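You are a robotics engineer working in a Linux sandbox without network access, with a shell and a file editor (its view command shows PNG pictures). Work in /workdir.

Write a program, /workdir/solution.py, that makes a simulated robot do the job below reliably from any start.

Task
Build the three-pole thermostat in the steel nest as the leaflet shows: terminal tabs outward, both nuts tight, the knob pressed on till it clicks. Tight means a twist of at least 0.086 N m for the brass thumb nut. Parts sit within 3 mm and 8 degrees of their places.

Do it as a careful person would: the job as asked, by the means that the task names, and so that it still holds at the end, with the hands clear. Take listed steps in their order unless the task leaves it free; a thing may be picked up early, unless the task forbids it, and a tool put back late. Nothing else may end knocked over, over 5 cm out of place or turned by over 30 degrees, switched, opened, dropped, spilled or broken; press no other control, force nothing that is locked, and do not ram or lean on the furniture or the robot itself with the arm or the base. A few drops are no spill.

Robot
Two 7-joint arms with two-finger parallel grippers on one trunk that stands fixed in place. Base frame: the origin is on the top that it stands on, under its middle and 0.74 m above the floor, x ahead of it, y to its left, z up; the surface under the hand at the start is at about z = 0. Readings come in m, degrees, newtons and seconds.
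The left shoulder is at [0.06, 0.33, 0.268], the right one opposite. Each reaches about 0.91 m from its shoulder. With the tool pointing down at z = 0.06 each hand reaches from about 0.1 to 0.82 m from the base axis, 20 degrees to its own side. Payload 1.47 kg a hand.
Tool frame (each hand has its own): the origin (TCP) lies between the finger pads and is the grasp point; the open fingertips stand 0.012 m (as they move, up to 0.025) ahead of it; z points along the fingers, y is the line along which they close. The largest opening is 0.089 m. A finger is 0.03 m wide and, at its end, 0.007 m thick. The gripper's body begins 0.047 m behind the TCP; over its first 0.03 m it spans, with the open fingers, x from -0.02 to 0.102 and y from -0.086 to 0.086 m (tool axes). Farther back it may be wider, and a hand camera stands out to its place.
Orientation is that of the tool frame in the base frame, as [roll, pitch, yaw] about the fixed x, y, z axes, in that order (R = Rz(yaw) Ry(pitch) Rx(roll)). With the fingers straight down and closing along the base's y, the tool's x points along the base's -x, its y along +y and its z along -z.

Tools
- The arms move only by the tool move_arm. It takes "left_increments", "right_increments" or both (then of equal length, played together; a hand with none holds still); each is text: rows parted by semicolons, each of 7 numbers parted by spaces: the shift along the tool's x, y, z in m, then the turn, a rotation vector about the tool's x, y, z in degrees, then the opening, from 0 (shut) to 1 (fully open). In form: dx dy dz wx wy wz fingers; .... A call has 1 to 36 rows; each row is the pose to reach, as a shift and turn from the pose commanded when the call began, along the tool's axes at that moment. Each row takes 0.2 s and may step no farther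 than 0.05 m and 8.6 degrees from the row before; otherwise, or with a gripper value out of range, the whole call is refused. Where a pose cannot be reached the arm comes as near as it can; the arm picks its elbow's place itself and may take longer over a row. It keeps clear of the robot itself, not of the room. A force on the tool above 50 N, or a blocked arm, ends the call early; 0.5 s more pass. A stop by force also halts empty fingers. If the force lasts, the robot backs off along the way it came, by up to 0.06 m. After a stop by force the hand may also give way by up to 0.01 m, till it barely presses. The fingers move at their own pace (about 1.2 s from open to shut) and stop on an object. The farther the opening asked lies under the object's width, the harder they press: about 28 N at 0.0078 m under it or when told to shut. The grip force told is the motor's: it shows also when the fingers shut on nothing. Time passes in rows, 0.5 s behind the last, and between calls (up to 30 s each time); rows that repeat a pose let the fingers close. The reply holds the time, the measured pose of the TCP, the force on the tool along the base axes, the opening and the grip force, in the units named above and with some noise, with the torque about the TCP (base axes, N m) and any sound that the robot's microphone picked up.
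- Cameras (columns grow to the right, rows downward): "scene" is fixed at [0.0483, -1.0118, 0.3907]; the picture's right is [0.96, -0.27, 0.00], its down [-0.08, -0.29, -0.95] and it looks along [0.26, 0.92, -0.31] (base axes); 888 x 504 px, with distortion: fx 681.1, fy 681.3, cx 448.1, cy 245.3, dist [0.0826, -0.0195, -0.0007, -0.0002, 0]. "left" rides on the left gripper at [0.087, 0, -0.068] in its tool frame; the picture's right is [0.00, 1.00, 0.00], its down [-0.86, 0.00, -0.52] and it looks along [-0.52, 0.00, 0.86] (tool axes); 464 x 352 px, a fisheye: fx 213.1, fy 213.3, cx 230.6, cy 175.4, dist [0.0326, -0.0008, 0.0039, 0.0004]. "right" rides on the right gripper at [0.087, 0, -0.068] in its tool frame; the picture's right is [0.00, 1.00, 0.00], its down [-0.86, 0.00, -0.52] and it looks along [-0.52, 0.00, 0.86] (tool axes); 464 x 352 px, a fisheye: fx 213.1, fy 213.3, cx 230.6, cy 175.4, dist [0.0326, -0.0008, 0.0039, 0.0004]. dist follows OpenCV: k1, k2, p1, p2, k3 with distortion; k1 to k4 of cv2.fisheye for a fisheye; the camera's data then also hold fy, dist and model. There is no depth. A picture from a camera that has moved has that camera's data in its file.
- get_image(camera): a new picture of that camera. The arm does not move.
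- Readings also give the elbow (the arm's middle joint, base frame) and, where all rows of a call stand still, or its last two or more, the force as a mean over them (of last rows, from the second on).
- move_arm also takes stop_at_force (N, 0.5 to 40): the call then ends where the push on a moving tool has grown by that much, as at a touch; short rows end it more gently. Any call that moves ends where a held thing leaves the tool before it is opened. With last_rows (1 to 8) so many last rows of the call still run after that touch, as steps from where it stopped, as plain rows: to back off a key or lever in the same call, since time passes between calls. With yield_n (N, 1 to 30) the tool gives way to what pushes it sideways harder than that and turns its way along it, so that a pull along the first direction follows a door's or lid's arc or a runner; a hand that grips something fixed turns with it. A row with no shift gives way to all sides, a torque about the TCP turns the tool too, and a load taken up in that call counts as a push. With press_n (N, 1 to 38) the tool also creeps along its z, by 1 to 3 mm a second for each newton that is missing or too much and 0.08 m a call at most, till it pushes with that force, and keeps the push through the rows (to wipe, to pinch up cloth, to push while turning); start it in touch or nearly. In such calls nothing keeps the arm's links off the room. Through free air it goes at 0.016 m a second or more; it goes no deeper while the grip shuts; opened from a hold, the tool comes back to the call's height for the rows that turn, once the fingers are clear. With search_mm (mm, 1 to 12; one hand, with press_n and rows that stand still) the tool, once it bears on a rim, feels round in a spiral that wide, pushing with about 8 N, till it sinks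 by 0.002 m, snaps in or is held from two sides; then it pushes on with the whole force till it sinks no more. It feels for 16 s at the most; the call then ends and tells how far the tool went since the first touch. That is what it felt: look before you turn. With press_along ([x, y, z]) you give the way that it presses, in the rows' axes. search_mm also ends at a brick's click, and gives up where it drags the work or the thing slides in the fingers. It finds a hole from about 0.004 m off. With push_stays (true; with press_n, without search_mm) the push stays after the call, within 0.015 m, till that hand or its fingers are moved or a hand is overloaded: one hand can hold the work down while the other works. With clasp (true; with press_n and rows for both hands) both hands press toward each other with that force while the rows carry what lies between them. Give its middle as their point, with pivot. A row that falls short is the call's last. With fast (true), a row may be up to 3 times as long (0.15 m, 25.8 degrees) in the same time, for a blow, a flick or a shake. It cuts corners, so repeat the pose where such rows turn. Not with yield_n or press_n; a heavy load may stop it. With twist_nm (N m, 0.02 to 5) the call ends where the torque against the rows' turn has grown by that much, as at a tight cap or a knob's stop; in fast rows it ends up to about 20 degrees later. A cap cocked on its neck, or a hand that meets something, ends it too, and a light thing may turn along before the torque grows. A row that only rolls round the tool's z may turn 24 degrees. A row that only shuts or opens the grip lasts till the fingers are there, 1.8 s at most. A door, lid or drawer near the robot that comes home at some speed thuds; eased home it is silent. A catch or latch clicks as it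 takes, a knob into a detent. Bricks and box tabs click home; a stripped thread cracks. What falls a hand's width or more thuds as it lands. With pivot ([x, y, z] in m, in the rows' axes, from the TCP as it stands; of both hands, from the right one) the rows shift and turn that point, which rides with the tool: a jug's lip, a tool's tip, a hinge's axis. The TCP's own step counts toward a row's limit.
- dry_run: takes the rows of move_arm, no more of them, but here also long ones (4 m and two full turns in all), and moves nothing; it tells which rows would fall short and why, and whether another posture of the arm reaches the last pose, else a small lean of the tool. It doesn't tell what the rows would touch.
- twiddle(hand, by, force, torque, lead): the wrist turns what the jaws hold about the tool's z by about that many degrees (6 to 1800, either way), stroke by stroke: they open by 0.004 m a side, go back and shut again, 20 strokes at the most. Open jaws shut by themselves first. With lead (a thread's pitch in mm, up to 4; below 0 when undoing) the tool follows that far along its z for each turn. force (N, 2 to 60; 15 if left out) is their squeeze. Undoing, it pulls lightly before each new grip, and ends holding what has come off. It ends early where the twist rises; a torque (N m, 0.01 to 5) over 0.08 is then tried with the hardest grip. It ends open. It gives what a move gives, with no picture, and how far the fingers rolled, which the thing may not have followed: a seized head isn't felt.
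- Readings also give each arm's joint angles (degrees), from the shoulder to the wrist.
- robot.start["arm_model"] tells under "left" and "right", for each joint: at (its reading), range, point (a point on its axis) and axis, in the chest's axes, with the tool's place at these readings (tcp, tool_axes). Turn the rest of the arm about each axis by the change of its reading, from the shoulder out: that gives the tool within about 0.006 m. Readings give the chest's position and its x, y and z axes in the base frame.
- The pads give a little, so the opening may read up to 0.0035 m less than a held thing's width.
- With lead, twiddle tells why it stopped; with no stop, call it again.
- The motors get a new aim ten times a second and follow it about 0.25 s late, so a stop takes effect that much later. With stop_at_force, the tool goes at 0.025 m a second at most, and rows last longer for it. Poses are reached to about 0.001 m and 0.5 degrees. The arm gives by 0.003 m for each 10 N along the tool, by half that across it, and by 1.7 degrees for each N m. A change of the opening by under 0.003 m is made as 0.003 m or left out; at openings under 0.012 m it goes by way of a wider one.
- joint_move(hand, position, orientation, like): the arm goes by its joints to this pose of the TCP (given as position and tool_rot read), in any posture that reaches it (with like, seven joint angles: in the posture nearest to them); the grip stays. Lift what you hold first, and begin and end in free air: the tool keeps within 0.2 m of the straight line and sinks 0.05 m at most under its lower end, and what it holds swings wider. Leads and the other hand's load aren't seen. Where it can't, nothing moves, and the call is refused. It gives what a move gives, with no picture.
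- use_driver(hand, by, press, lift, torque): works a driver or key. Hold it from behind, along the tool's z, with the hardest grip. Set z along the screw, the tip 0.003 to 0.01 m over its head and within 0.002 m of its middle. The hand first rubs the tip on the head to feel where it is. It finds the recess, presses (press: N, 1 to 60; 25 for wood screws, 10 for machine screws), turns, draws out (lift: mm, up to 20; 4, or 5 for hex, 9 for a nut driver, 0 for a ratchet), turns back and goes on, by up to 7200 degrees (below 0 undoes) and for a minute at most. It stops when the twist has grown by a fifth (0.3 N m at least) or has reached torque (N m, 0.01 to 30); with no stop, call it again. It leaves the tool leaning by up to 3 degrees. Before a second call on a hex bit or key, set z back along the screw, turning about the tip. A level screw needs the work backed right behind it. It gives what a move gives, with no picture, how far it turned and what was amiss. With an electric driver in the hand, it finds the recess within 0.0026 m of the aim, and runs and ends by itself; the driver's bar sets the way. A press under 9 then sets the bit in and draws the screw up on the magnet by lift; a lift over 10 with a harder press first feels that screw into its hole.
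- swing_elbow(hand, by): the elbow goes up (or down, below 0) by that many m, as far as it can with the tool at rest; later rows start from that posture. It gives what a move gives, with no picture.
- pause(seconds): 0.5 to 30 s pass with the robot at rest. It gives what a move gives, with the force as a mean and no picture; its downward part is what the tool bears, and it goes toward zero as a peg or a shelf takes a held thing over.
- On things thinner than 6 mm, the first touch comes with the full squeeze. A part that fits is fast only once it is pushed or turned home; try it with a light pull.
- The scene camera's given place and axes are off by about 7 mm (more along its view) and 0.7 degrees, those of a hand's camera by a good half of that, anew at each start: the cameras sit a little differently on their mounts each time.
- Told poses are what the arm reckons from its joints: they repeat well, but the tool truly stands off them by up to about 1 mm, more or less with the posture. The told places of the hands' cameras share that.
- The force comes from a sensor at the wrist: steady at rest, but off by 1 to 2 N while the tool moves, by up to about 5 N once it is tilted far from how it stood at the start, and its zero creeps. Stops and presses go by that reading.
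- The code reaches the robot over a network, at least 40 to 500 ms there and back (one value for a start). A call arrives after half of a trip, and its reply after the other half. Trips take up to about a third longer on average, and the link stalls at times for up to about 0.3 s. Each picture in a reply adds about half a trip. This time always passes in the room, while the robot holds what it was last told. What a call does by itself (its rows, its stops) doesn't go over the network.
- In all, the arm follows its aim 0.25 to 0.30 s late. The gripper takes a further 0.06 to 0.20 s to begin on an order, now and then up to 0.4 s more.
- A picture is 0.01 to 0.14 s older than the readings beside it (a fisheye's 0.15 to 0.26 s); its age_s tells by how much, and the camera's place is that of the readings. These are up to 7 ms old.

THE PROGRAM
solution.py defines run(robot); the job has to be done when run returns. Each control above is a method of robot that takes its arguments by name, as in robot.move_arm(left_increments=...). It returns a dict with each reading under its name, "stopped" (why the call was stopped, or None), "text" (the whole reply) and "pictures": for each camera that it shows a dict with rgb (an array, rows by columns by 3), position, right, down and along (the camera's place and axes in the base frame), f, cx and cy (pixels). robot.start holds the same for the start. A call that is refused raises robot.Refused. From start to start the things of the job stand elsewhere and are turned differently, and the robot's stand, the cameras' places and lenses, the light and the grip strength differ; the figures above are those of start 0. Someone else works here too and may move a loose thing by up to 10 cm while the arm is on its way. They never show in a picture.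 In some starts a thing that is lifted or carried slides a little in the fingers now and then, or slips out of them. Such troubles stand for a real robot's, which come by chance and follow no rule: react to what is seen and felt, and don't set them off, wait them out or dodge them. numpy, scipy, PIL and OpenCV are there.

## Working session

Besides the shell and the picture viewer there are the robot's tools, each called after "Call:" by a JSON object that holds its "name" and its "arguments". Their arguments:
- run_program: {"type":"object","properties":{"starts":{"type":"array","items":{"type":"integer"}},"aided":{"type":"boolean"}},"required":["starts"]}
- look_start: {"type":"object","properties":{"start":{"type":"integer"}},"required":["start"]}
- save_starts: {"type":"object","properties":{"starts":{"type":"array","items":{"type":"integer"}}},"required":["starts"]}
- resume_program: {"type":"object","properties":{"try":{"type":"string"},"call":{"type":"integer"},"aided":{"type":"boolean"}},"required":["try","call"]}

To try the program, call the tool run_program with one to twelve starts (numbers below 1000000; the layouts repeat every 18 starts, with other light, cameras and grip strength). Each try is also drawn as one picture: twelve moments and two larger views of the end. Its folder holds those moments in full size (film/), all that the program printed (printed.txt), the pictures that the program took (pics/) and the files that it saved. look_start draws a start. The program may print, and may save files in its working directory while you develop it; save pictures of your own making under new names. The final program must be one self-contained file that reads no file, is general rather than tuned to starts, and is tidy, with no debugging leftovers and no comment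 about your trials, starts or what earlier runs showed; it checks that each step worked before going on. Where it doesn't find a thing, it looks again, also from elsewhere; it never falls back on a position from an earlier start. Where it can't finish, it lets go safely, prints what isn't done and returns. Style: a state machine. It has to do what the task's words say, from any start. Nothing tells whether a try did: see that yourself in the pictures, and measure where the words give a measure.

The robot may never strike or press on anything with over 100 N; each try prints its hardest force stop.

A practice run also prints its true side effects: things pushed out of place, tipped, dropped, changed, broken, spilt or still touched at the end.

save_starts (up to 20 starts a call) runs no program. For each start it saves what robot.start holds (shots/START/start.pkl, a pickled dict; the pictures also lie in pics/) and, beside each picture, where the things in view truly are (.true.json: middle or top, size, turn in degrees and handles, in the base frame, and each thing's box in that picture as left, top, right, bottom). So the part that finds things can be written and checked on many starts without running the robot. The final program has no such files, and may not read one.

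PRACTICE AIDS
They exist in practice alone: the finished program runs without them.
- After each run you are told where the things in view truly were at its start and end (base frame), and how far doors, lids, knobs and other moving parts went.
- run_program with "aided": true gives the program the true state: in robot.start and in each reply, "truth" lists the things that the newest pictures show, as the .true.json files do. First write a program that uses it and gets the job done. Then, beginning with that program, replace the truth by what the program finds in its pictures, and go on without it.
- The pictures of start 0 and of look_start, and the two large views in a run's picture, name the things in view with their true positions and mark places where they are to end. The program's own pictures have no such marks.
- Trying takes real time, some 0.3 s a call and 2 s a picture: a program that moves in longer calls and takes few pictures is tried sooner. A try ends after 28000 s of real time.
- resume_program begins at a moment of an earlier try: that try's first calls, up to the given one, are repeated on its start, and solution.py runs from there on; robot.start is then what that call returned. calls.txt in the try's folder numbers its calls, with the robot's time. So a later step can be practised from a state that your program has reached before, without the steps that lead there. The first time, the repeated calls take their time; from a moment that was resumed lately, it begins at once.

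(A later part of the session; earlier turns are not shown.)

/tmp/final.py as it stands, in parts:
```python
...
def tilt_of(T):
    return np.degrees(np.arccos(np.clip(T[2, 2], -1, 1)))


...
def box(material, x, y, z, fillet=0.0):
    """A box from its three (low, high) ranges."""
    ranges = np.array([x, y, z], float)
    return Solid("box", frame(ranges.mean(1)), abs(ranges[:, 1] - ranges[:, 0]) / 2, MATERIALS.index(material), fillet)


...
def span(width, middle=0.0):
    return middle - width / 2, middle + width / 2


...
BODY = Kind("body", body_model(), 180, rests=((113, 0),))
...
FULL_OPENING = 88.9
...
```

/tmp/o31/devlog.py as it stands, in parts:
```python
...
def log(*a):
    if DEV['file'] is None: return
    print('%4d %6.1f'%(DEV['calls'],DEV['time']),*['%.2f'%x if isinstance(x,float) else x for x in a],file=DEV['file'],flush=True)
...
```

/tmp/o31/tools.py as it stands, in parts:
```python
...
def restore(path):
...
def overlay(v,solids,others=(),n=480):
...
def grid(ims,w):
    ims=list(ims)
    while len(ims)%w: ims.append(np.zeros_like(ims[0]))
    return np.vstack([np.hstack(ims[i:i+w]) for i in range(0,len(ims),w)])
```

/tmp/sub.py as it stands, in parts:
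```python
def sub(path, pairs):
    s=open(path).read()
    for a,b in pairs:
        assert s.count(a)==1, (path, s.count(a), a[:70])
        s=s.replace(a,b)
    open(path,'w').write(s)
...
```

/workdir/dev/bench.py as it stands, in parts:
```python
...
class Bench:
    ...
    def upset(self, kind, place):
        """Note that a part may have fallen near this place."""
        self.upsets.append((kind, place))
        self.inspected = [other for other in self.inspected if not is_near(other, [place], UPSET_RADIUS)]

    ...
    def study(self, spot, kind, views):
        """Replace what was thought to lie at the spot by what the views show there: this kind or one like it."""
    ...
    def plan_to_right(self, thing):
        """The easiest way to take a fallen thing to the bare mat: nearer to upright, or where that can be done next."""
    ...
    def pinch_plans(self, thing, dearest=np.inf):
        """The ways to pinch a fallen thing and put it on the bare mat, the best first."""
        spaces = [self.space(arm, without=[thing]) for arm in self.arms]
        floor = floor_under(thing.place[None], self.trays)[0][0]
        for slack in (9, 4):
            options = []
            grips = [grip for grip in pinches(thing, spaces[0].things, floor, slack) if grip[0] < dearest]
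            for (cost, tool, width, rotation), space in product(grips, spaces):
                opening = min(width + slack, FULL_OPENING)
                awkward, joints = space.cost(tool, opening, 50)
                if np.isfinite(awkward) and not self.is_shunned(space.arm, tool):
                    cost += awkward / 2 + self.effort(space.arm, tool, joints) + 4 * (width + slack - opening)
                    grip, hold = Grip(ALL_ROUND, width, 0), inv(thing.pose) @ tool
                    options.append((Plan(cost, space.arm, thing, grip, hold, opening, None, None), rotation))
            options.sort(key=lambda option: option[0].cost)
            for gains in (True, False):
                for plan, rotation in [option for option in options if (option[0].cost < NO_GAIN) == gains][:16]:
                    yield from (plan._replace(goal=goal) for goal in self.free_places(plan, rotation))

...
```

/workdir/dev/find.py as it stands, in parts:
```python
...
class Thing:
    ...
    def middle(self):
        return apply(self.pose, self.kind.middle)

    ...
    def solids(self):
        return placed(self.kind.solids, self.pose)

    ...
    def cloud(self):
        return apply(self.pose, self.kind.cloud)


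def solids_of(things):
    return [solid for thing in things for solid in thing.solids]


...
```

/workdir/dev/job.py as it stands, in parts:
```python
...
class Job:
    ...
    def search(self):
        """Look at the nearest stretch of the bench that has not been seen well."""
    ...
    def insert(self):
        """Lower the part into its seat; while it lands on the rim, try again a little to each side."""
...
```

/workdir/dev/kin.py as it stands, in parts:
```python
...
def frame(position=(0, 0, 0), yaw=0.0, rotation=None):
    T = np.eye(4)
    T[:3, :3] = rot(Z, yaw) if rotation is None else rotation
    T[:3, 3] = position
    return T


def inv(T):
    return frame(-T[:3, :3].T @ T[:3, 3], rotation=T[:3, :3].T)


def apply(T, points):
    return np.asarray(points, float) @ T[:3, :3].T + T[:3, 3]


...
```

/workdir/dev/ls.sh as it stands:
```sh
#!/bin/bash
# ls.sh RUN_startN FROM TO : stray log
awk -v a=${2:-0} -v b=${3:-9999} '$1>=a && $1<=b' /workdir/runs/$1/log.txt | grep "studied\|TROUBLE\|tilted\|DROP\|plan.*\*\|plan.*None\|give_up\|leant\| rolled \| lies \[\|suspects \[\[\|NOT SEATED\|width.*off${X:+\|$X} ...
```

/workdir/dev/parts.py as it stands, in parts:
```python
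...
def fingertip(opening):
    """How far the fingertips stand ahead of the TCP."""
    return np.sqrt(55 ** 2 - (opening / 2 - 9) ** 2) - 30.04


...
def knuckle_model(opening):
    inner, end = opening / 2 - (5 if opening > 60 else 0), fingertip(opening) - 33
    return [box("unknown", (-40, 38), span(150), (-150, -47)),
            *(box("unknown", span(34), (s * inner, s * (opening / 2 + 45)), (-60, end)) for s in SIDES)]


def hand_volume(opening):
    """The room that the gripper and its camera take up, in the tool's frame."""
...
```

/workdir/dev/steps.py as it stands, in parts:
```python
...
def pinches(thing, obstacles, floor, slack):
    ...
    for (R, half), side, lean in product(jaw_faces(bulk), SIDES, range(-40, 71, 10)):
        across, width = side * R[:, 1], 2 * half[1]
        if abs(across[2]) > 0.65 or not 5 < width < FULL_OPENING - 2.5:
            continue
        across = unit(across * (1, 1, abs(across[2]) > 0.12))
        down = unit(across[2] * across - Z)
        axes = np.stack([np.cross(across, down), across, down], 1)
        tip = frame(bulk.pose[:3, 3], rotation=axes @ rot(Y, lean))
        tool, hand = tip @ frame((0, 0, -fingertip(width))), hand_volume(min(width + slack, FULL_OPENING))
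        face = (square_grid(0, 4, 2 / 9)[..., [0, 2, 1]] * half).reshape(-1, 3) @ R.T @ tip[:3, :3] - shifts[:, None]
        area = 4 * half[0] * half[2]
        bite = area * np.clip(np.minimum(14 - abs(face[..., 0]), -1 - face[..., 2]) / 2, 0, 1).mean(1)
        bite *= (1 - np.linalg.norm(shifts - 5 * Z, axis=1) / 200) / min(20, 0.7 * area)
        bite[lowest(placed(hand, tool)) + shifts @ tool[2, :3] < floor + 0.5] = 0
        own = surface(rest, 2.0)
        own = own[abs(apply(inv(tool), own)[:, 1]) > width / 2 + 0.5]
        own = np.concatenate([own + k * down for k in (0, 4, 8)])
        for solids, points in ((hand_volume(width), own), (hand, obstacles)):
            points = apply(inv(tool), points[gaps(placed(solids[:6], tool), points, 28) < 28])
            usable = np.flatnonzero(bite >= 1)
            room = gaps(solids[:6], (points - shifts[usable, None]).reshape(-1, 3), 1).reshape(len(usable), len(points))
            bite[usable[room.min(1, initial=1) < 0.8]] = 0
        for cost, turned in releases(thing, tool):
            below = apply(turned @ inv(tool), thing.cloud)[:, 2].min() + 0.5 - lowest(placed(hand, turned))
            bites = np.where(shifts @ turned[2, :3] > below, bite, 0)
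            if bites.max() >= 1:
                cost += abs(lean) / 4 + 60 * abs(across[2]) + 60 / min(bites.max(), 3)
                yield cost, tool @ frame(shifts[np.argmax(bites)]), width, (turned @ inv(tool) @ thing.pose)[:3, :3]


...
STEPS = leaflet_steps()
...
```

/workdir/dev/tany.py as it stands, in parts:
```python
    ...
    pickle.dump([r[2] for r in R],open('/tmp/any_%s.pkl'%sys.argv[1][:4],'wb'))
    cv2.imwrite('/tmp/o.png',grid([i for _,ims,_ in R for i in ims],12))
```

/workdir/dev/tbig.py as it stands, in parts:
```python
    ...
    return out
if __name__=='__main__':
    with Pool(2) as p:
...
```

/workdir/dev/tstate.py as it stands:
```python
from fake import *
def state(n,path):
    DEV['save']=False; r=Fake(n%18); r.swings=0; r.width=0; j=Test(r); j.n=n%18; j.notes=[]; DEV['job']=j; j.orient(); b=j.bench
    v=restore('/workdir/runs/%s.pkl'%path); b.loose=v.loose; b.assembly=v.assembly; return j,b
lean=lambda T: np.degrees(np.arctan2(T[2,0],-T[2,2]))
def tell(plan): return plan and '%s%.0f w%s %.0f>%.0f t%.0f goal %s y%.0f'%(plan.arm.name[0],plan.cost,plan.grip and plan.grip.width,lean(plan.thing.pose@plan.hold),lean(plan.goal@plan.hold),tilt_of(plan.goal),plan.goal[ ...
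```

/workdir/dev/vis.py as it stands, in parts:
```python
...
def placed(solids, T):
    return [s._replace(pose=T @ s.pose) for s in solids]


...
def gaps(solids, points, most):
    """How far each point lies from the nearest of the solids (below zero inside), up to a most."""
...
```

```bash
cd /workdir/dev; export OMP_NUM_THREADS=1; PYTHONPATH=/tmp python - <<'E'
from sub import *
sub('steps.py',[("""        tool, hand = tip @ frame((0, 0, -fingertip(width))), hand_volume(min(width + slack, FULL_OPENING))
""","""        opening = min(width + slack, FULL_OPENING)
        tool, hand = tip @ frame((0, 0, -fingertip(width))), hand_volume(opening)
"""),
("""        for solids, points in ((hand_volume(width), own), (hand, obstacles)):
            points = apply(inv(tool), points[gaps(placed(solids[:6], tool), points, 28) < 28])
            usable = np.flatnonzero(bite >= 1)
            room = gaps(solids[:6], (points - shifts[usable, None]).reshape(-1, 3), 1).reshape(len(usable), len(points))
""","""        for solids, points in ((hand_volume(width)[:6], own), (hand[:6], obstacles),
                               (knuckle_model(opening), thing.cloud[::3])):
            points = apply(inv(tool), points[gaps(placed(solids, tool), points, 28) < 28])
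            usable = np.flatnonzero(bite >= 1)
            room = gaps(solids, (points - shifts[usable, None]).reshape(-1, 3), 1).reshape(len(usable), len(points))
""")])
E
sed -n 1,110p vis.py | grep -n "def surface" ; grep -n "def surface" -A22 vis.py kin.py | cut -c1-150; grep -n "def gaps" -A16 vis.py kin.py| cut -c1-150; time python tbig.py 0 1
```

```text
55:def surface(solids, spacing):
vis.py:55:def surface(solids, spacing):
vis.py-56-    """Points all over the solids."""
vis.py-57-    clouds = [np.zeros((0, 3))]
vis.py-58-    for solid in solids:
vis.py-59-        h = solid.half
vis.py-60-        ticks = [np.linspace(-1, 1, 2 + int(2 * size / spacing)) for size in h]
vis.py-61-        grid = np.stack(np.meshgrid(*ticks), -1).reshape(-1, 3)
vis.py-62-        if solid.shape == "ring":
vis.py-63-            grid = grid[abs(grid[:, :2]).max(1) == 1]
vis.py-64-        grid = grid[abs(grid).max(1) == 1]
vis.py-65-        if solid.shape != "box":
vis.py-66-            grid[:, :2] /= np.maximum(np.hypot(grid[:, 0], grid[:, 1]), 1)[:, None]
vis.py-67-        clouds.append(apply(solid.pose, grid * h))
vis.py-68-    return np.concatenate(clouds)
vis.py-69-
vis.py-70-
vis.py-71-def lowest(solids):
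vis.py-72-    drops = [(solid, *abs(solid.pose[2, :3]) * solid.half) for solid in solids]
vis.py-73-    return min(solid.pose[2, 3] - z - (x + y if solid.shape == "box" else np.hypot(x, y)) for solid, x, y, z in drops)
vis.py-74-
vis.py-75-
vis.py-76-def gaps(solids, points, most):
vis.py-77-    """How far each point lies from the nearest of the solids (below zero inside), up to a most."""
vis.py:76:def gaps(solids, points, most):
vis.py-77-    """How far each point lies from the nearest of the solids (below zero inside), up to a most."""
vis.py-78-    result = np.full(len(points), float(most))
vis.py-79-    for solid in solids:
vis.py-80-        R, h = solid.pose[:3, :3], solid.half
vis.py-81-        offsets = points - solid.pose[:3, 3]
vis.py-82-        near = np.flatnonzero(np.all(abs(offsets) < abs(R) @ h + most, axis=1))
vis.py-83-        q = abs(offsets[near] @ R)
vis.py-84-        q = q - h if solid.shape == "box" else np.stack([np.hypot(q[:, 0], q[:, 1]) - h[0], q[:, 2] - h[2]], -1)
vis.py-85-        result[near] = np.minimum(result[near], np.linalg.norm(np.maximum(q, 0), axis=1) + np.minimum(q.max(1), 0))
vis.py-86-    return result
vis.py-87-
vis.py-88-
vis.py-89-def normals_of(solid, points):
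vis.py-90-    """The outward normals at points of the solid's surface."""
vis.py-91-    q = apply(inv(solid.pose), points) / solid.half
vis.py-92-    if solid.shape == "box":
 0 body t113 at [281. 242.]: l86 w81.9 -40>70 t3 11s
 0 yoke t90 at [ 248. -304.]: r157 w86.0 10>70 t30 4s
 0 brac t125 at [ 310. -316.]: l172 w86.0 -20>70 t35 2s
 0 brac t125 at [ 325. -394.]: r145 w86.0 -30>70 t25 2s
 1 body t113 at [408. 201.]: l80 w81.9 -40>70 t3 12s
 1 yoke t90 at [ 367. -266.]: r96 w86.0 -30>55 t5 5s
 1 brac t125 at [ 435. -184.]: r142 w86.0 -20>70 t35 2s
 1 brac t125 at [ 397. -227.]: r127 w86.0 70>-30 t25 2s
real	0m23.112s
user	0m38.515s
sys	0m1.488s
```

```bash
cd /workdir/dev; W=175 ./ls.sh 046_start0 | head -40
```

```text
35 plan right body(237,223,57|0.63) (8.5, 32, -35.0, 0.0) 22.50 cost 50.19 None [252.02 209.41 0. 0. 0. 56.55] leans 0.00 0.00
40 plan right body(222,232,56|0.92) (8.5, 32, -35.0, 0.0) 22.50 cost 59.81 None [252.02 209.41 0. 0. 0. 55.73] leans -15.00 -15.00
46 width 8.40 tool off [-0.03 0. -0.32 0.11 0.1 0.03]
60 width 54.00 tool off [ 0.66 -0.09 0.43 -0.2 0.3 -0.05]
63 DROPPING switch body 216 100 [319.33 86. 127.47]
65 TROUBLE let go on purpose
69 true tilted [('body', [319, 75, 42], 18)]
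69 suspects [[309.0, 65.0, -1.0]]
79 studied [308.63 64.53 -1. ] 3 ('body(307,72,98|0.90)', 18.0, ([310.17, 72.93, 17.43]))
79 plan right body*(307,72,98|0.90) (81.9, 0, 0.0, 0.0) 88.90 cost 34.89 None [292.35 209.3 0.91 -1.31 -1.62 98.31] leans -0.00 -20.00
81 lies [-0.47 -0.04 -0. -0. 0. 0.03] 0.83 475
85 width 88.80 tool off [-2.39 0.51 -6.62 0. -0.9 0.13]
85 TROUBLE the fingers did not get hold of the body
89 suspects [[320.0, 73.0, -1.0]]
97 studied [319.61 72.68 -1. ] 3 ('body(308,73,98|0.89)', 18.0, ([310.86, 73.1 , 17.33]))
97 plan right body*(308,73,98|0.89) (81.9, 0, 0.0, 0.0) 88.90 cost 37.92 None [292.27 209.58 1.07 -0.96 -2.81 143.41] leans 0.00 20.00
99 lies [ 0.11 0.6 0. -0. -0. -0.12] 0.89 544
103 width 88.80 tool off [ 2.23 -0.63 -6.63 -0. 0.6 0.23]
103 TROUBLE the fingers did not get hold of the body
107 true tilted [('body', [319, 76, 42], 18)]
109 suspects [[305.0, 76.0, -1.0]]
117 studied [304.97 75.93 -1. ] 3 ('body(308,74,98|0.86)', 18.0, ([311.2 , 74.37, 17.01]))
117 plan right body*(308,74,98|0.86) (81.9, 0, 0.0, 0.0) 88.90 cost 46.48 None [292.44 209.26 1.22 -1.87 -1.8 97.97] leans 20.00 0.00
119 lies [-0.28 -0.24 0. 0. -0. 0.17] 0.88 475
123 width 88.80 tool off [ 2.4 0.52 -14.06 -0.14 -0.6 0.11]
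123 TROUBLE the fingers did not get hold of the body
127 true tilted [('body', [320, 76, 42], 17)]
127 suspects [[316.0, 75.0, -1.0]]
135 studied [315.96 74.51 -1. ] 3 ('body(308,74,97|0.88)', 17.0, ([311.41, 74.76, 17.02]))
135 plan right body*(308,74,97|0.88) (81.9, 0, 0.0, 0.0) 88.90 cost 51.39 None [291.74 208.91 1.13 1.05 2.81 142.44] leans 20.00 35.00
137 lies [ 0.49 0.51 0. 0. -0. 0.17] 0.98 591
142 width 82.00 tool off [ 0.24 0.22 0.08 -0.2 0.4 0.01]
159 width 54.00 tool off [-0.12 0.54 -0.07 -0. -0. -0.01]
162 DROPPING switch body 72 55 [314.98 -58.81 82.91]
164 TROUBLE let go on purpose
168 true tilted [('body', [320, -51, 43], 10)]
168 suspects [[320.0, -44.0, -1.0]]
178 studied [318.83 -52.2 0. ] 3 ('body(319,-58,99|0.93)', 10.0, ([318.89, -56.12, 17.24]))
178 plan right body*(319,-58,99|0.93) (53.9, 0, 0.0, 0.0) 62.90 cost 33.44 None [ 51.49 130.04 0.83 0.79 1.94 144.38] leans 0.00 10.00
180 lies [ 0.02 0.49 0. -0. -0. -0.05] 0.93 518
```

```bash
cd /workdir/dev; export OMP_NUM_THREADS=1; for s in 0 1 2 4 7 11 13; do echo "-- $s: $(grep -B12 'did not get hold of the body' /workdir/runs/046_start$s/log.txt | grep 'lies \[' | awk '{print $1}' | tr '\n' ' ')"; done; ls /workdir/runs/046_start0 | head -40 | tr '\n' ' '; sed -n 1,40p devlog.py
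```

```text
-- 0: 81 99 119 
-- 1: 70 
-- 2: 115 142 167 209 238 265 
-- 4: 69 
-- 7: 82 100 
-- 11: 80 
-- 13: 69 87 107 125 143 180 
001_calibrate.pkl 002_calibrate.pkl 003_calibrate.pkl 004_calibrate.pkl 005_calibrate.pkl 006_calibrate.pkl 007_calibrate.pkl 008_calibrate.pkl 009_approach.pkl 010_approach.pkl 011_approach.pkl 012_survey.pkl 013_inspect.pkl 014_inspect.pkl 015_inspect.pkl 016_approach.pkl 017_survey.pkl 018_inspect.pkl 019_inspect.pkl 020_inspect.pkl 021_approach.pkl 022_survey.pkl 023_search.pkl 024_inspect.pkl 025_inspect.pkl 026_inspect.pkl 027_approach.pkl 028_survey.pkl 029_inspect.pkl 030_inspect.pkl 031_inspect.pkl 032_approach.pkl 033_approach.pkl 034_survey.pkl 035_approach.pkl 036_inspect.pkl 037_inspect.pkl 038_inspect.pkl 039_approach.pkl 040_approach.pkl from kin import *
from vis import *
import pickle, time, builtins
import cv2
np.set_printoptions(precision=2,suppress=True,linewidth=220,legacy='1.25')
DEV=dict(count=0,calls=0,time=0.0,file=None,t0=time.time(),state='',job=None,save=True)
def log(*a):
    if DEV['file'] is None: return
    print('%4d %6.1f'%(DEV['calls'],DEV['time']),*['%.2f'%x if isinstance(x,float) else x for x in a],file=DEV['file'],flush=True)
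def guard():
    if DEV['file'] is not None and (time.time()-DEV['t0']>DEV.get('most',2700) or time.process_time()-DEV.get('cpu',0)>120): raise RuntimeError('practice time guard')
def log_call(link,control,args):
    guard()
    r=link.latest; DEV['calls']+=1; DEV['time']=r['time']
    DEV['cpu']=time.process_time()
    h=args.get('hand') or ('left' if 'left_increments' in args else 'right')
    extra=[l[:150] if DEV['calls']>60 else l for l in r['text'].split('\n') if l and not l.startswith(('left_','right_','chest','time','truth','left joints','right joints','stops so far','hardest press'))]
    opt={k:v for k,v in args.items() if not k.endswith('increments') and k not in('hand','position','orientation','like')}
    if control=='move_arm' and DEV.get('q') is not None and DEV['q'][0]==h and abs(np.array(r[h+'_joint angles'])-DEV['q'][1]).max()>25: log('      q',np.round(r[h+'_joint angles']))
    b=DEV['job'].bench if DEV['job'] else None
    if b:
        a=b.arms[h=='right']; g=gaps(a.limbs(a.joints),b.furniture_cloud,50).min()
        if g<8: log('      near %.0f'%g,control,h,a.joints.round())
        if control=='joint_move' and abs(a.joints-args['like']).max()>8: log('      jm off',(a.joints-args['like']).round())
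        DEV['jm']=DEV.get('jm',0)+(control=='joint_move')
    DEV['q']=h,np.array(r[h+'_joint angles'])
    if extra or opt: log('      ~',control,opt,'z %.1f'%(r[h+'_position'][2]*1000),'F',r[h+'_wrist_force'],'w %.1f'%(r[h+'_gripper_width']*1000),extra)
def pack(things): return [(t.kind.name,t.pose,t.score,t.pixel,t.fallen) for t in things]
def keep(view,arm,truth):
    DEV['count']+=1; DEV['calls']+=1
    if DEV['file'] is None or not DEV['save']: return
    b=DEV['job'].bench
    d=dict(view.__dict__); d['rgb']=cv2.imencode('.png',view.rgb.astype(np.uint8))[1]; d['hand']=[tuple(s) for s in view.hand]
    d.update(truth=truth,arm=arm.name,width=arm.width,load=pack([arm.load] if arm.load else []),assembly=pack(b.assembly),loose=pack(b.loose),
             furniture=[tuple(s) for s in b.furniture],other=[tuple(s) for s in b.other(arm).solids(b.other(arm).joints)])
    name='%03d_%s'%(DEV['count'],DEV['state']); pickle.dump(d,open(name+'.pkl','wb')); log('      picture',name,'wall %.0f cpu %.0f'%(time.time()-DEV['t0'],time.process_time()))
    odd=[(t['name'].split()[-1][:4],np.round(np.array(t['centre'])*1000).astype(int).tolist(),t['tilt']) for t in truth or [] if t.get('tilt',0)>4 and t['name'].split()[-1] not in('leaflet',)]
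    if odd and odd!=DEV.get('odd'): log('true tilted',odd)
    DEV['odd']=odd or DEV.get('odd')
    for t in truth or []:
```

```bash
cd /workdir/dev; export OMP_NUM_THREADS=1; cat > /tmp/t1.py <<'E'
import sys; sys.path.insert(0,'/workdir/dev')
from tstate import *
from multiprocessing import Pool
import re
def work(a):
    n,call=a
    pic=[re.search(r'picture (\S+)',l).group(1) for l in open(f'/workdir/runs/046_start{n}/log.txt') if 'picture' in l and int(l.split()[0])==call][0]
    j,b=state(n,f'046_start{n}/{pic}')
    th=[t for t in b.loose if t.kind is BODY][0]; t0=time.time()
    p=b.plan_to_right(th)
    g=p and gaps(placed(hand_volume(p.opening)[6:],p.hold),BODY.cloud,30).min()
    return n,call,round(tilt_of(th.pose)),tell(p),p and p.hold[:3,3].round(),g,round(time.time()-t0)
with Pool(2) as p:
    for r in p.imap(work,[(0,81),(1,70),(2,115),(2,209),(4,69),(7,82),(11,80),(13,69),(13,180)]): print(r)
E
python /tmp/t1.py
```

```text
(0, 81, 18, 'l39 w81.9 -0>-20 t2 goal [492. 209.] y-127', array([ 0., 15., 19.]), 6.857730814047337, 11)
(1, 70, 7, 'r42 w53.9 10>15 t2 goal [ 532. -365.] y88', array([-27.,  -0.,  27.]), 1.1131051528289966, 21)
(2, 115, 114, 'r119 w81.9 -20>70 t24 goal [ 496. -342.] y-168', array([-1.,  7.,  7.]), 5.664260488290471, 11)
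(2, 209, 114, 'r121 w81.9 -20>70 t24 goal [ 496. -342.] y-167', array([-1.,  7.,  7.]), 5.424782609142148, 12)
(4, 69, 16, 'l42 w81.9 -0>15 t2 goal [500. 162.] y150', array([ -1., -16.,  22.]), 5.383834158688806, 11)
(7, 82, 13, 'l49 w81.9 0>10 t1 goal [492. 305.] y145', array([ -0., -15.,  23.]), 1.8708858199682812, 16)
(11, 80, 12, 'r56 w81.9 -0>10 t0 goal [248. 261.] y14', array([ -0., -16.,  24.]), 2.075005820537371, 14)
(13, 69, 13, 'l43 w53.9 0>15 t2 goal [221.   7.] y38', array([20., -1., 28.]), 0.5064703719144177, 14)
(13, 180, 12, 'l38 w53.9 -0>10 t2 goal [222.   7.] y36', array([20., -0., 29.]), 1.1940271050366356, 12)
```

```bash
cd /workdir/dev; export OMP_NUM_THREADS=1; cat > tstudy.py <<'E'
from tstate import *
from multiprocessing import Pool
import re
def cases(run):
    out=[]
    for f in sorted(glob.glob(f'/workdir/runs/{run}_start*/log.txt')):
        pics=[]; kind=None
        for l in open(f):
            m=re.search(r'== (\w+) (.*)',l)
            if m:
                if m.group(1)=='inspect': pics=[]
                name=m.group(2).strip(); kind=[s.kind.name for s in STEPS if s.name==name]
            m=re.search(r'picture (\S+)',l)
            if m: pics.append(m.group(1))
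            m=re.search(r'studied \[(.*?)\] (\d) (.*)',l)
            if m and int(m.group(2)): out.append((f.split('/')[3],int(l.split()[0]),np.array(m.group(1).split(),float),pics[-int(m.group(2)):],kind[0],m.group(3)[:36]))
    return out
def truth_near(d,pics,spot):
    T={}
    for p in pics:
        for t in restore(f'/workdir/runs/{d}/{p}.pkl').truth or []: T[t['name'],tuple(np.round(t['centre'],2))]=t
    return [(t['name'].split()[-1][:4],(np.array(t['centre'])*1000).round().astype(int).tolist(),t.get('tilt',0)) for t in T.values() if np.linalg.norm(np.array(t['centre'][:2])*1000-spot[:2])<70 and t['name'].split()[-1] in('body','yoke','capsule','bracket','nut','knob')]
def work(c):
    d,call,spot,pics,kind,old=c; n=int(d.split('start')[1]); j,b=state(n,f'{d}/{pics[-1]}')
    views=[restore(f'/workdir/runs/{d}/{p}.pkl') for p in pics]; t0=time.time()
    b.furniture=views[-1].furniture; before=list(b.loose); b.upset(KINDS[kind],spot)
    b.study(spot,KINDS[kind],views); new=[t for t in b.loose if t not in before]
    txt='%s %d %s %s old %s NEW %s true %s %.0fs'%(d[9:],call,pics[0][:3],spot.round().astype(int).tolist(),old,[(t.kind.name[:4],t.middle.round().astype(int).tolist(),round(tilt_of(t.pose)),round(t.score,2)) for t in new],truth_near(d,pics,spot),time.time()-t0)
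    ims=[overlay(w,new[0].solids if new else placed([box('mat',span(90),span(90),(0,1))],frame(spot)),solids_of(b.assembly),200) for w in views]
    while len(ims)<3: ims.append(np.zeros_like(ims[0]))
    cv2.putText(ims[0],'%s/%d'%(d[9:],call),(2,12),0,0.45,(255,255,255),1)
    return txt.replace("'",""),ims
if __name__=='__main__':
    cv2.setNumThreads(1); cs=cases(sys.argv[1])
    if len(sys.argv)==2:
        for c in cs: print(('%s %d %s %s %s %s %s'%(c[0][9:],c[1],c[3][0][:3],c[2].round().astype(int).tolist(),c[4][:4],c[5][:30],truth_near(c[0],c[3],c[2]))).replace("'",""))
    else:
        cs=[c for c in cs if '%s/%d'%(c[0][9:],c[1]) in sys.argv[2:] or c[0][9:] in sys.argv[2:]]; R=[]
        with Pool(2) as p:
            for t,ims in p.imap(work,cs): print(t,flush=True); R+=ims
        cv2.imwrite('/tmp/o.png',grid(R,6))
E
python tstudy.py 046 | grep -v "body body" | cut -c1-170
```

```text
0 79 013 [309, 65, -1] body (body(307,72,98|0.90), 18.0, [(body, [319, 75, 42], 18)]
0 97 018 [320, 73, -1] body (body(308,73,98|0.89), 18.0, [(body, [319, 75, 42], 18)]
0 117 024 [305, 76, -1] body (body(308,74,98|0.86), 18.0, [(body, [319, 76, 42], 18)]
0 135 029 [316, 75, -1] body (body(308,74,97|0.88), 17.0, [(body, [320, 76, 42], 17)]
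0 178 036 [319, -52, 0] body (body(319,-58,99|0.93), 10.0 [(body, [320, -51, 43], 10)]
0 443 069 [444, -13, 4] brid (brid(444,-13,113|0.85), 0.0 []
0 532 079 [302, -243, 0] yoke (yoke(301,-242,80|0.96), 9.0 [(yoke, [302, -243, 12], 170), (nut, [348, -247, 7], 90)]
0 583 087 [492, -487, 0] caps (caps(491,-487,-1|0.83), 0.0 [(caps, [492, -486, 8], 0)]
0 610 092 [334, -220, 8] caps (brac(327,-194,0|0.74), 1.0, [(nut, [348, -247, 7], 90)]
0 686 104 [306, -161, 29] caps (brac(298,-197,131|0.33), 7. [(body, [330, -150, 48], 0), (yoke, [330, -149, 56], 180), (caps, [302, -166, 49], 49), (brac, [288, -207, 37]
0 701 107 [276, -138, -1] caps (brac(304,-129,90|0.70), 0.0 [(body, [330, -150, 48], 0), (yoke, [330, -150, 55], 180), (caps, [299, -173, 50], 38), (brac, [288, -207, 37]
0 716 110 [316, -222, -1] caps (brac(283,-217,-40|0.29), 11 [(caps, [301, -181, 45], 46), (brac, [269, -233, 20], 90), (nut, [348, -247, 7], 90)]
0 740 114 [413, -231, -1] caps (caps(413,-228,-37|0.14), 23 [(nut, [348, -247, 7], 90), (knob, [413, -230, 10], 0)]
0 754 117 [260, -176, -1] caps (brac(291,-186,-1|0.31), 140 [(caps, [301, -181, 45], 46), (brac, [269, -233, 20], 90)]
0 774 122 [107, 64, -1] caps (caps(69,53,141|0.10), 5.0,  []
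0 789 126 [271, -216, -1] caps (brac(268,-232,142|0.50), 11 [(caps, [301, -181, 45], 46), (brac, [269, -233, 20], 90)]
0 816 132 [265, -84, -1] caps (brac(303,-129,90|0.88), 6.0 []
1 67 011 [366, 24, 16] body (body(360,-2,88|0.94), 7.0,  [(body, [360, 2, 55], 7)]
1 86 016 [366, 24, 16] body (body(361,4,88|0.93), 6.0, a [(body, [361, 8, 54], 6)]
1 141 024 [260, -158, 0] body (body(260,-157,75|0.91), 7.0 [(body, [258, -161, 41], 7), (nut, [274, -114, 5], 0)]
1 388 052 [403, 71, 4] brid (brid(403,72,97|0.92), 0.0,  []
1 500 066 [353, -132, -1] yoke (brac(329,-142,-10|0.20), 14 [(knob, [353, -135, 10], 0)]
1 509 069 [423, -268, -1] yoke (yoke(420,-263,80|0.62), 15. [(yoke, [421, -264, 10], 165), (brac, [379, -230, 16], 0)]
1 525 073 [423, -263, 0] yoke (brac(379,-230,155|0.80), 0. []
1 586 081 [262, -43, -1] caps (caps(241,-50,-95|0.80), 7.0 [(body, [330, -50, 48], 0), (yoke, [330, -49, 56], 180), (caps, [243, -50, 9], 7)]
1 615 086 [261, -51, -1] caps (caps(239,-52,-100|0.79), 6. [(body, [330, -50, 48], 0), (yoke, [330, -49, 56], 180), (caps, [240, -53, 9], 7), (nut, [274, -113, 5], 0)]
1 656 092 [235, -53, 0] caps (caps(236,-54,-99|0.81), 6.0 [(caps, [237, -54, 9], 7)]
1 684 096 [273, -114, 0] caps (brac(304,-72,90|0.82), 7.0, [(caps, [237, -54, 9], 7), (nut, [274, -113, 5], 0)]
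1 726 102 [235, -50, 0] caps (caps(235,-50,-94|0.84), 7.0 [(caps, [236, -51, 9], 6)]
1 753 106 [273, -113, 0] caps (caps(320,-70,0|0.29), 4.0,  [(nut, [274, -113, 5], 0)]
1 853 118 [352, -149, -1] caps (brac(341,-142,76|0.75), 103 [(brac, [355, -149, 25], 102), (knob, [363, -141, 10], 0)]
1 867 123 [351, -42, 37] caps (caps(335,-66,-8|0.27), 176. [(body, [330, -50, 48], 0), (yoke, [329, -49, 55], 180), (caps, [349, -49, 63], 47)]
1 887 129 [280, -43, 7] caps (caps(301,-64,-8|0.08), 170. [(body, [330, -50, 48], 0), (yoke, [329, -49, 55], 180)]
1 925 139 [-87, -176, -1] caps (brac(-91,-141,90|0.49), 118 []
10 87 014 [383, 11, -1] body (body(345,-3,88|0.43), 120.0 [(body, [379, -4, 22], 125), (yoke, [411, 66, 5], 0)]
10 97 018 [360, -15, 14] body (body(349,-0,83|0.90), 125.0 [(body, [379, -4, 22], 125)]
10 248 037 [328, 50, 23] term (term(349,60,-177|0.39), 79. [(body, [330, 0, 48], 0)]
10 313 046 [449, -75, 0] term (term(449,-76,-116|0.85), 2. []
10 386 055 [300, -30, 21] term (term(308,-29,32|0.47), 91.0 [(body, [330, 0, 48], 0)]
10 400 058 [316, -45, 22] term (term(330,-33,-159|0.53), 4. [(body, [330, 0, 48], 0)]
10 459 066 [124, -129, -1] term (term(128,-122,-21|0.89), 35 []
10 477 069 [299, 25, 24] term (term(316,17,-9|0.48), 81.0, [(body, [330, 0, 48], 0)]
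10 513 074 [210, -118, 0] term (term(210,-117,-22|0.91), 4. []
10 649 091 [431, 69, -1] yoke (yoke(435,65,-74|0.95), 90.0 [(yoke, [431, 63, 12], 90)]
10 721 100 [335, -68, 7] caps (caps(356,-106,-86|0.83), 7. [(body, [330, 0, 48], 0), (yoke, [330, -1, 56], 180), (caps, [359, -107, 9], 8)]
10 815 114 [441, -193, 0] brac (brac(441,-191,106|0.83), 15 [(brac, [438, -192, 21], 15), (nut, [452, -152, 5], 0)]
10 840 119 [449, -114, 0] brac (brac(449,-116,106|0.88), 4. [(brac, [449, -115, 19], 4), (nut, [452, -152, 5], 0)]
10 873 125 [396, -55, -1] caps (brac(370,-23,-51|0.32), 115 [(caps, [355, -8, 52], 54), (brac, [406, -64, 23], 10)]
10 895 128 [113, -114, -1] caps (brac(81,-143,-59|0.05), 53. []
10 925 134 [280, 17, 6] caps (brac(254,23,66|0.09), 151.0 [(body, [330, 0, 48], 0), (yoke, [329, 0, 56], 180)]
10 978 145 [424, -76, -1] caps (brac(409,-66,145|0.91), 9.0 [(brac, [411, -67, 23], 9)]
11 77 011 [330, 123, -1] body (body(318,129,105|0.95), 12. [(body, [312, 132, 45], 12)]
11 98 016 [321, 129, -1] body (body(316,128,107|0.96), 12. [(body, [310, 131, 45], 12)]
11 138 022 [332, -32, 14] body (body(332,-32,97|0.93), 6.0, [(body, [332, -35, 52], 6)]
11 352 048 [382, 94, 4] brid (brid(381,92,60|0.83), 0.0,  []
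11 462 062 [254, -41, -1] yoke (yoke(253,-41,60|0.87), 0.0, []
11 546 073 [392, -26, -1] caps (caps(382,-21,-126|0.85), 26 [(body, [330, -50, 48], 0), (yoke, [330, -50, 56], 180), (caps, [387, -22, 23], 26)]
11 616 082 [398, -53, -1] caps (brac(401,-60,76|0.80), 19.0 [(body, [330, -50, 48], 0), (yoke, [329, -50, 56], 180), (caps, [361, -32, 42], 55), (brac, [406, -61, 21], 18
11 644 086 [235, -153, -1] caps (caps(241,-156,62|0.10), 153 [(knob, [235, -154, 10], 0)]
11 667 092 [395, -23, -1] caps (caps(358,-37,-89|0.36), 14. [(caps, [372, -32, 35], 42)]
11 702 102 [357, -33, 30] caps (caps(365,-32,-4|0.48), 38.0 [(body, [330, -50, 48], 0), (yoke, [329, -50, 56], 180), (caps, [372, -32, 35], 42)]
11 731 108 [375, -99, 14] caps (brac(356,-68,90|0.78), 12.0 [(body, [330, -50, 48], 0), (yoke, [329, -50, 56], 180), (caps, [393, -32, 23], 25)]
11 748 112 [389, -29, -1] caps (caps(388,-32,-92|0.82), 24. [(body, [330, -50, 48], 0), (yoke, [329, -50, 56], 180), (caps, [393, -32, 23], 25)]
11 815 121 [236, -152, -1] brac (brac(237,-154,2|0.16), 32.0 [(knob, [235, -154, 10], 0)]
11 828 124 [384, -186, -1] brac (brac(386,-185,67|0.81), 15. [(brac, [382, -183, 21], 15), (nut, [419, -163, 5], 0)]
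13 67 011 [457, 150, -1] body (body(457,145,83|0.93), 13.0 [(body, [455, 137, 45], 13)]
13 85 016 [455, 141, -1] body (body(457,139,82|0.92), 12.0 [(body, [455, 131, 44], 12)]
13 103 021 [460, 149, -1] body (body(458,136,82|0.94), 12.0 [(body, [456, 129, 44], 12)]
13 123 026 [449, 147, -1] body (body(458,136,82|0.91), 12.0 [(body, [456, 129, 44], 12)]
13 141 031 [456, 143, -1] body (body(459,134,81|0.91), 12.0 [(body, [457, 127, 44], 11)]
13 177 038 [457, 127, 0] body (body(458,133,81|0.93), 12.0 [(body, [457, 127, 44], 11)]
13 201 045 [455, 111, 0] body (body(459,132,80|0.92), 11.0 [(body, [457, 126, 44], 11)]
13 444 076 [474, 242, 4] brid (brid(474,241,75|0.87), 0.0, []
13 484 083 [468, 201, 4] brid (brid(458,205,97|0.91), 50.0 []
13 517 088 [500, 407, 0] brid (brid(502,407,142|0.84), 1.0 []
13 571 096 [385, -20, 7] yoke (yoke(383,-3,25|0.92), 179.0 [(body, [380, 50, 48], 0)]
13 619 104 [374, -21, 7] caps (brac(377,7,86|0.91), 176.0, []
13 695 114 [67, 130, -1] caps (caps(27,176,138|0.06), 6.0, []
13 712 117 [469, -29, -1] caps (brac(461,-16,48|0.68), 129. [(brac, [470, -24, 11], 127)]
13 722 120 [139, -99, -1] caps (brac(101,-117,129|0.07), 27 []
13 737 124 [332, 45, 7] caps (brac(354,27,90|0.88), 2.0,  [(body, [380, 50, 48], 0), (yoke, [380, 50, 55], 0), (caps, [400, 50, 64], 41)]
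13 748 128 [404, 41, 40] caps (caps(382,42,161|0.32), 175. [(body, [380, 50, 48], 0), (yoke, [380, 50, 55], 0), (caps, [400, 50, 64], 41)]
13 757 131 [108, 200, -1] caps (brac(66,166,-76|0.08), 59.0 []
13 779 137 [327, 3, 9] caps (brac(356,23,149|0.33), 115. []
13 811 143 [72, -192, -1] caps (caps(41,-237,-30|0.13), 177 []
13 832 148 [621, 253, -1] caps (brac(659,225,-0|0.42), 49.0 []
2 69 012 [430, 32, -1] body (body(418,4,164|0.88), 110.0 [(body, [426, 37, 18], 110)]
2 112 018 [529, -273, -1] body (body(506,-261,54|0.86), 114 [(body, [534, -276, 20], 114), (brac, [488, -317, 16], 0)]
2 136 024 [515, -241, -1] body (body(507,-261,55|0.85), 114 [(body, [534, -276, 20], 114)]
2 164 031 [511, -289, -1] body (body(507,-260,55|0.85), 114 [(body, [534, -276, 20], 114), (brac, [488, -318, 16], 0)]
2 198 041 [511, -292, -1] body (body(506,-260,55|0.89), 114 [(body, [535, -276, 20], 114), (brac, [488, -318, 16], 0)]
2 236 047 [505, -276, -1] body (body(507,-263,56|0.89), 114 [(body, [535, -277, 20], 114), (brac, [488, -319, 16], 0)]
2 260 054 [512, -291, -1] body (body(507,-263,56|0.84), 114 [(body, [535, -277, 20], 114), (brac, [489, -319, 16], 0)]
3 114 016 [311, 128, -1] body (body(335,110,-154|0.73), 11 [(body, [321, 139, 16], 114), (yoke, [323, 164, 5], 0)]
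3 431 056 [265, -113, 0] caps (caps(264,-113,92|0.81), 0.0 [(caps, [262, -113, 8], 0)]
3 459 061 [351, 249, -1] caps (brac(348,284,-162|0.04), 14 []
3 471 064 [261, 2, -1] caps (brac(245,0,5|0.79), 1.0, ar [(brac, [245, 0, 16], 0)]
3 487 067 [357, -94, -1] caps (caps(352,-88,175|0.80), 24. [(caps, [351, -93, 22], 24)]
3 550 076 [297, 276, -1] brac (brac(265,307,167|0.06), 154 []
3 566 079 [290, -32, -1] brac (brac(281,-30,49|0.82), 129. [(brac, [290, -38, 11], 127)]
3 629 087 [391, 36, -1] caps (caps(395,28,177|0.78), 27.0 [(body, [400, -30, 48], 0), (yoke, [401, -30, 56], 178), (caps, [395, 29, 25], 26)]
4 67 011 [412, -35, -1] body (body(418,-45,104|0.96), 16. [(body, [409, -46, 43], 16)]
4 85 016 [421, -38, -1] body (body(422,-44,104|0.96), 16. [(body, [412, -45, 43], 16)]
4 127 022 [409, -96, -1] body (body(408,-112,83|0.94), 10. [(body, [408, -105, 43], 10)]
4 352 051 [496, -64, 4] brid (brid(496,-63,96|0.94), 1.0, []
4 401 058 [491, -20, 4] brid (brid(491,-19,101|0.89), 1.0 []
4 504 073 [74, -210, -1] caps (brac(45,-251,-92|0.17), 148 []
4 522 076 [407, -315, -1] caps (brac(378,-279,-101|0.21), 1 [(caps, [384, -255, 33], 39)]
4 532 079 [516, -239, -1] caps (caps(515,-241,58|0.08), 19. [(knob, [517, -241, 10], 0)]
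4 544 082 [66, -244, -1] caps (brac(31,-285,-15|0.23), 152 []
4 566 088 [372, -283, -1] caps (caps(375,-240,-165|0.25), 1 [(caps, [384, -255, 33], 39)]
4 579 091 [290, -262, -1] caps (caps(243,-243,86|0.26), 140 []
4 592 094 [258, -140, -1] caps (brac(222,-174,103|0.22), 4. []
4 632 100 [371, -242, 29] caps (caps(388,-240,-97|0.19), 2. [(body, [380, -200, 48], 0), (yoke, [380, -199, 56], 0), (caps, [384, -255, 33], 39)]
4 644 103 [334, -219, -1] caps (brac(365,-219,92|0.82), 109 [(body, [380, -200, 48], 0), (yoke, [380, -199, 56], 0), (caps, [384, -255, 33], 39)]
4 655 107 [169, -233, -1] caps (brac(213,-206,-71|0.13), 10 [(brac, [233, -218, 16], 0)]
4 662 110 [204, -381, -1] caps (brac(162,-412,118|0.12), 15 [(nut, [218, -341, 5], 0)]
4 681 115 [396, -141, 14] caps (brac(373,-146,10|0.15), 138 [(body, [380, -200, 48], 0), (yoke, [380, -199, 56], 0)]
4 708 118 [684, 110, -1] caps (brac(718,69,-128|0.14), 155 []
5 106 020 [512, 7, 14] body (body(512,12,124|0.87), 7.0, [(body, [510, 15, 53], 7)]
5 149 026 [429, -47, -1] body (body(419,-47,18|0.30), 77.0 [(body, [458, -36, 41], 90)]
5 182 036 [477, -48, -1] body (body(444,-43,163|0.14), 1.0 [(body, [458, -36, 41], 90)]
7 79 011 [326, 70, -1] body (body(330,79,101|0.98), 13.0 [(body, [322, 83, 45], 13)]
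7 98 016 [334, 81, -1] body (body(330,80,101|0.97), 13.0 [(body, [322, 83, 45], 13)]
7 118 021 [321, 80, -1] body (body(330,80,101|0.97), 13.0 [(body, [322, 84, 45], 13)]
7 195 029 [332, 157, -1] body (body(315,150,-107|0.84), 11 [(body, [283, 160, 18], 110)]
7 416 055 [240, 117, 4] term (term(248,117,-84|0.91), 36. []
7 505 067 [420, 98, 4] brid (brid(420,98,57|0.93), 1.0,  []
7 543 074 [399, 64, 4] brid (brid(399,65,60|0.90), 1.0,  []
7 602 083 [223, -108, 0] yoke (yoke(224,-108,91|0.96), 0.0 [(yoke, [224, -108, 5], 0)]
7 640 090 [446, -115, 0] caps (caps(446,-115,-22|0.83), 0. [(caps, [446, -113, 8], 0)]
7 668 095 [350, -143, 23] caps (brac(324,-138,136|0.44), 11 [(body, [330, -100, 48], 0), (yoke, [330, -101, 56], 0), (caps, [355, -151, 34], 40)]
7 685 099 [388, -274, -1] caps (caps(385,-277,-113|0.14), 2 [(knob, [386, -277, 10], 0)]
7 705 105 [318, -177, -1] caps (brac(327,-144,149|0.37), 11 [(caps, [355, -151, 34], 40)]
7 720 108 [581, -304, -1] caps (caps(625,-267,-100|0.12), 3 []
7 758 116 [46, 211, -1] caps (brac(51,254,90|0.37), 150.0 []
7 809 122 [275, -123, 7] caps (brac(287,-101,90|0.54), 128 [(body, [330, -100, 48], 0), (yoke, [330, -101, 56], 0)]
7 830 127 [387, -278, -1] caps (caps(389,-277,-95|0.12), 24 [(knob, [386, -277, 10], 0)]
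```

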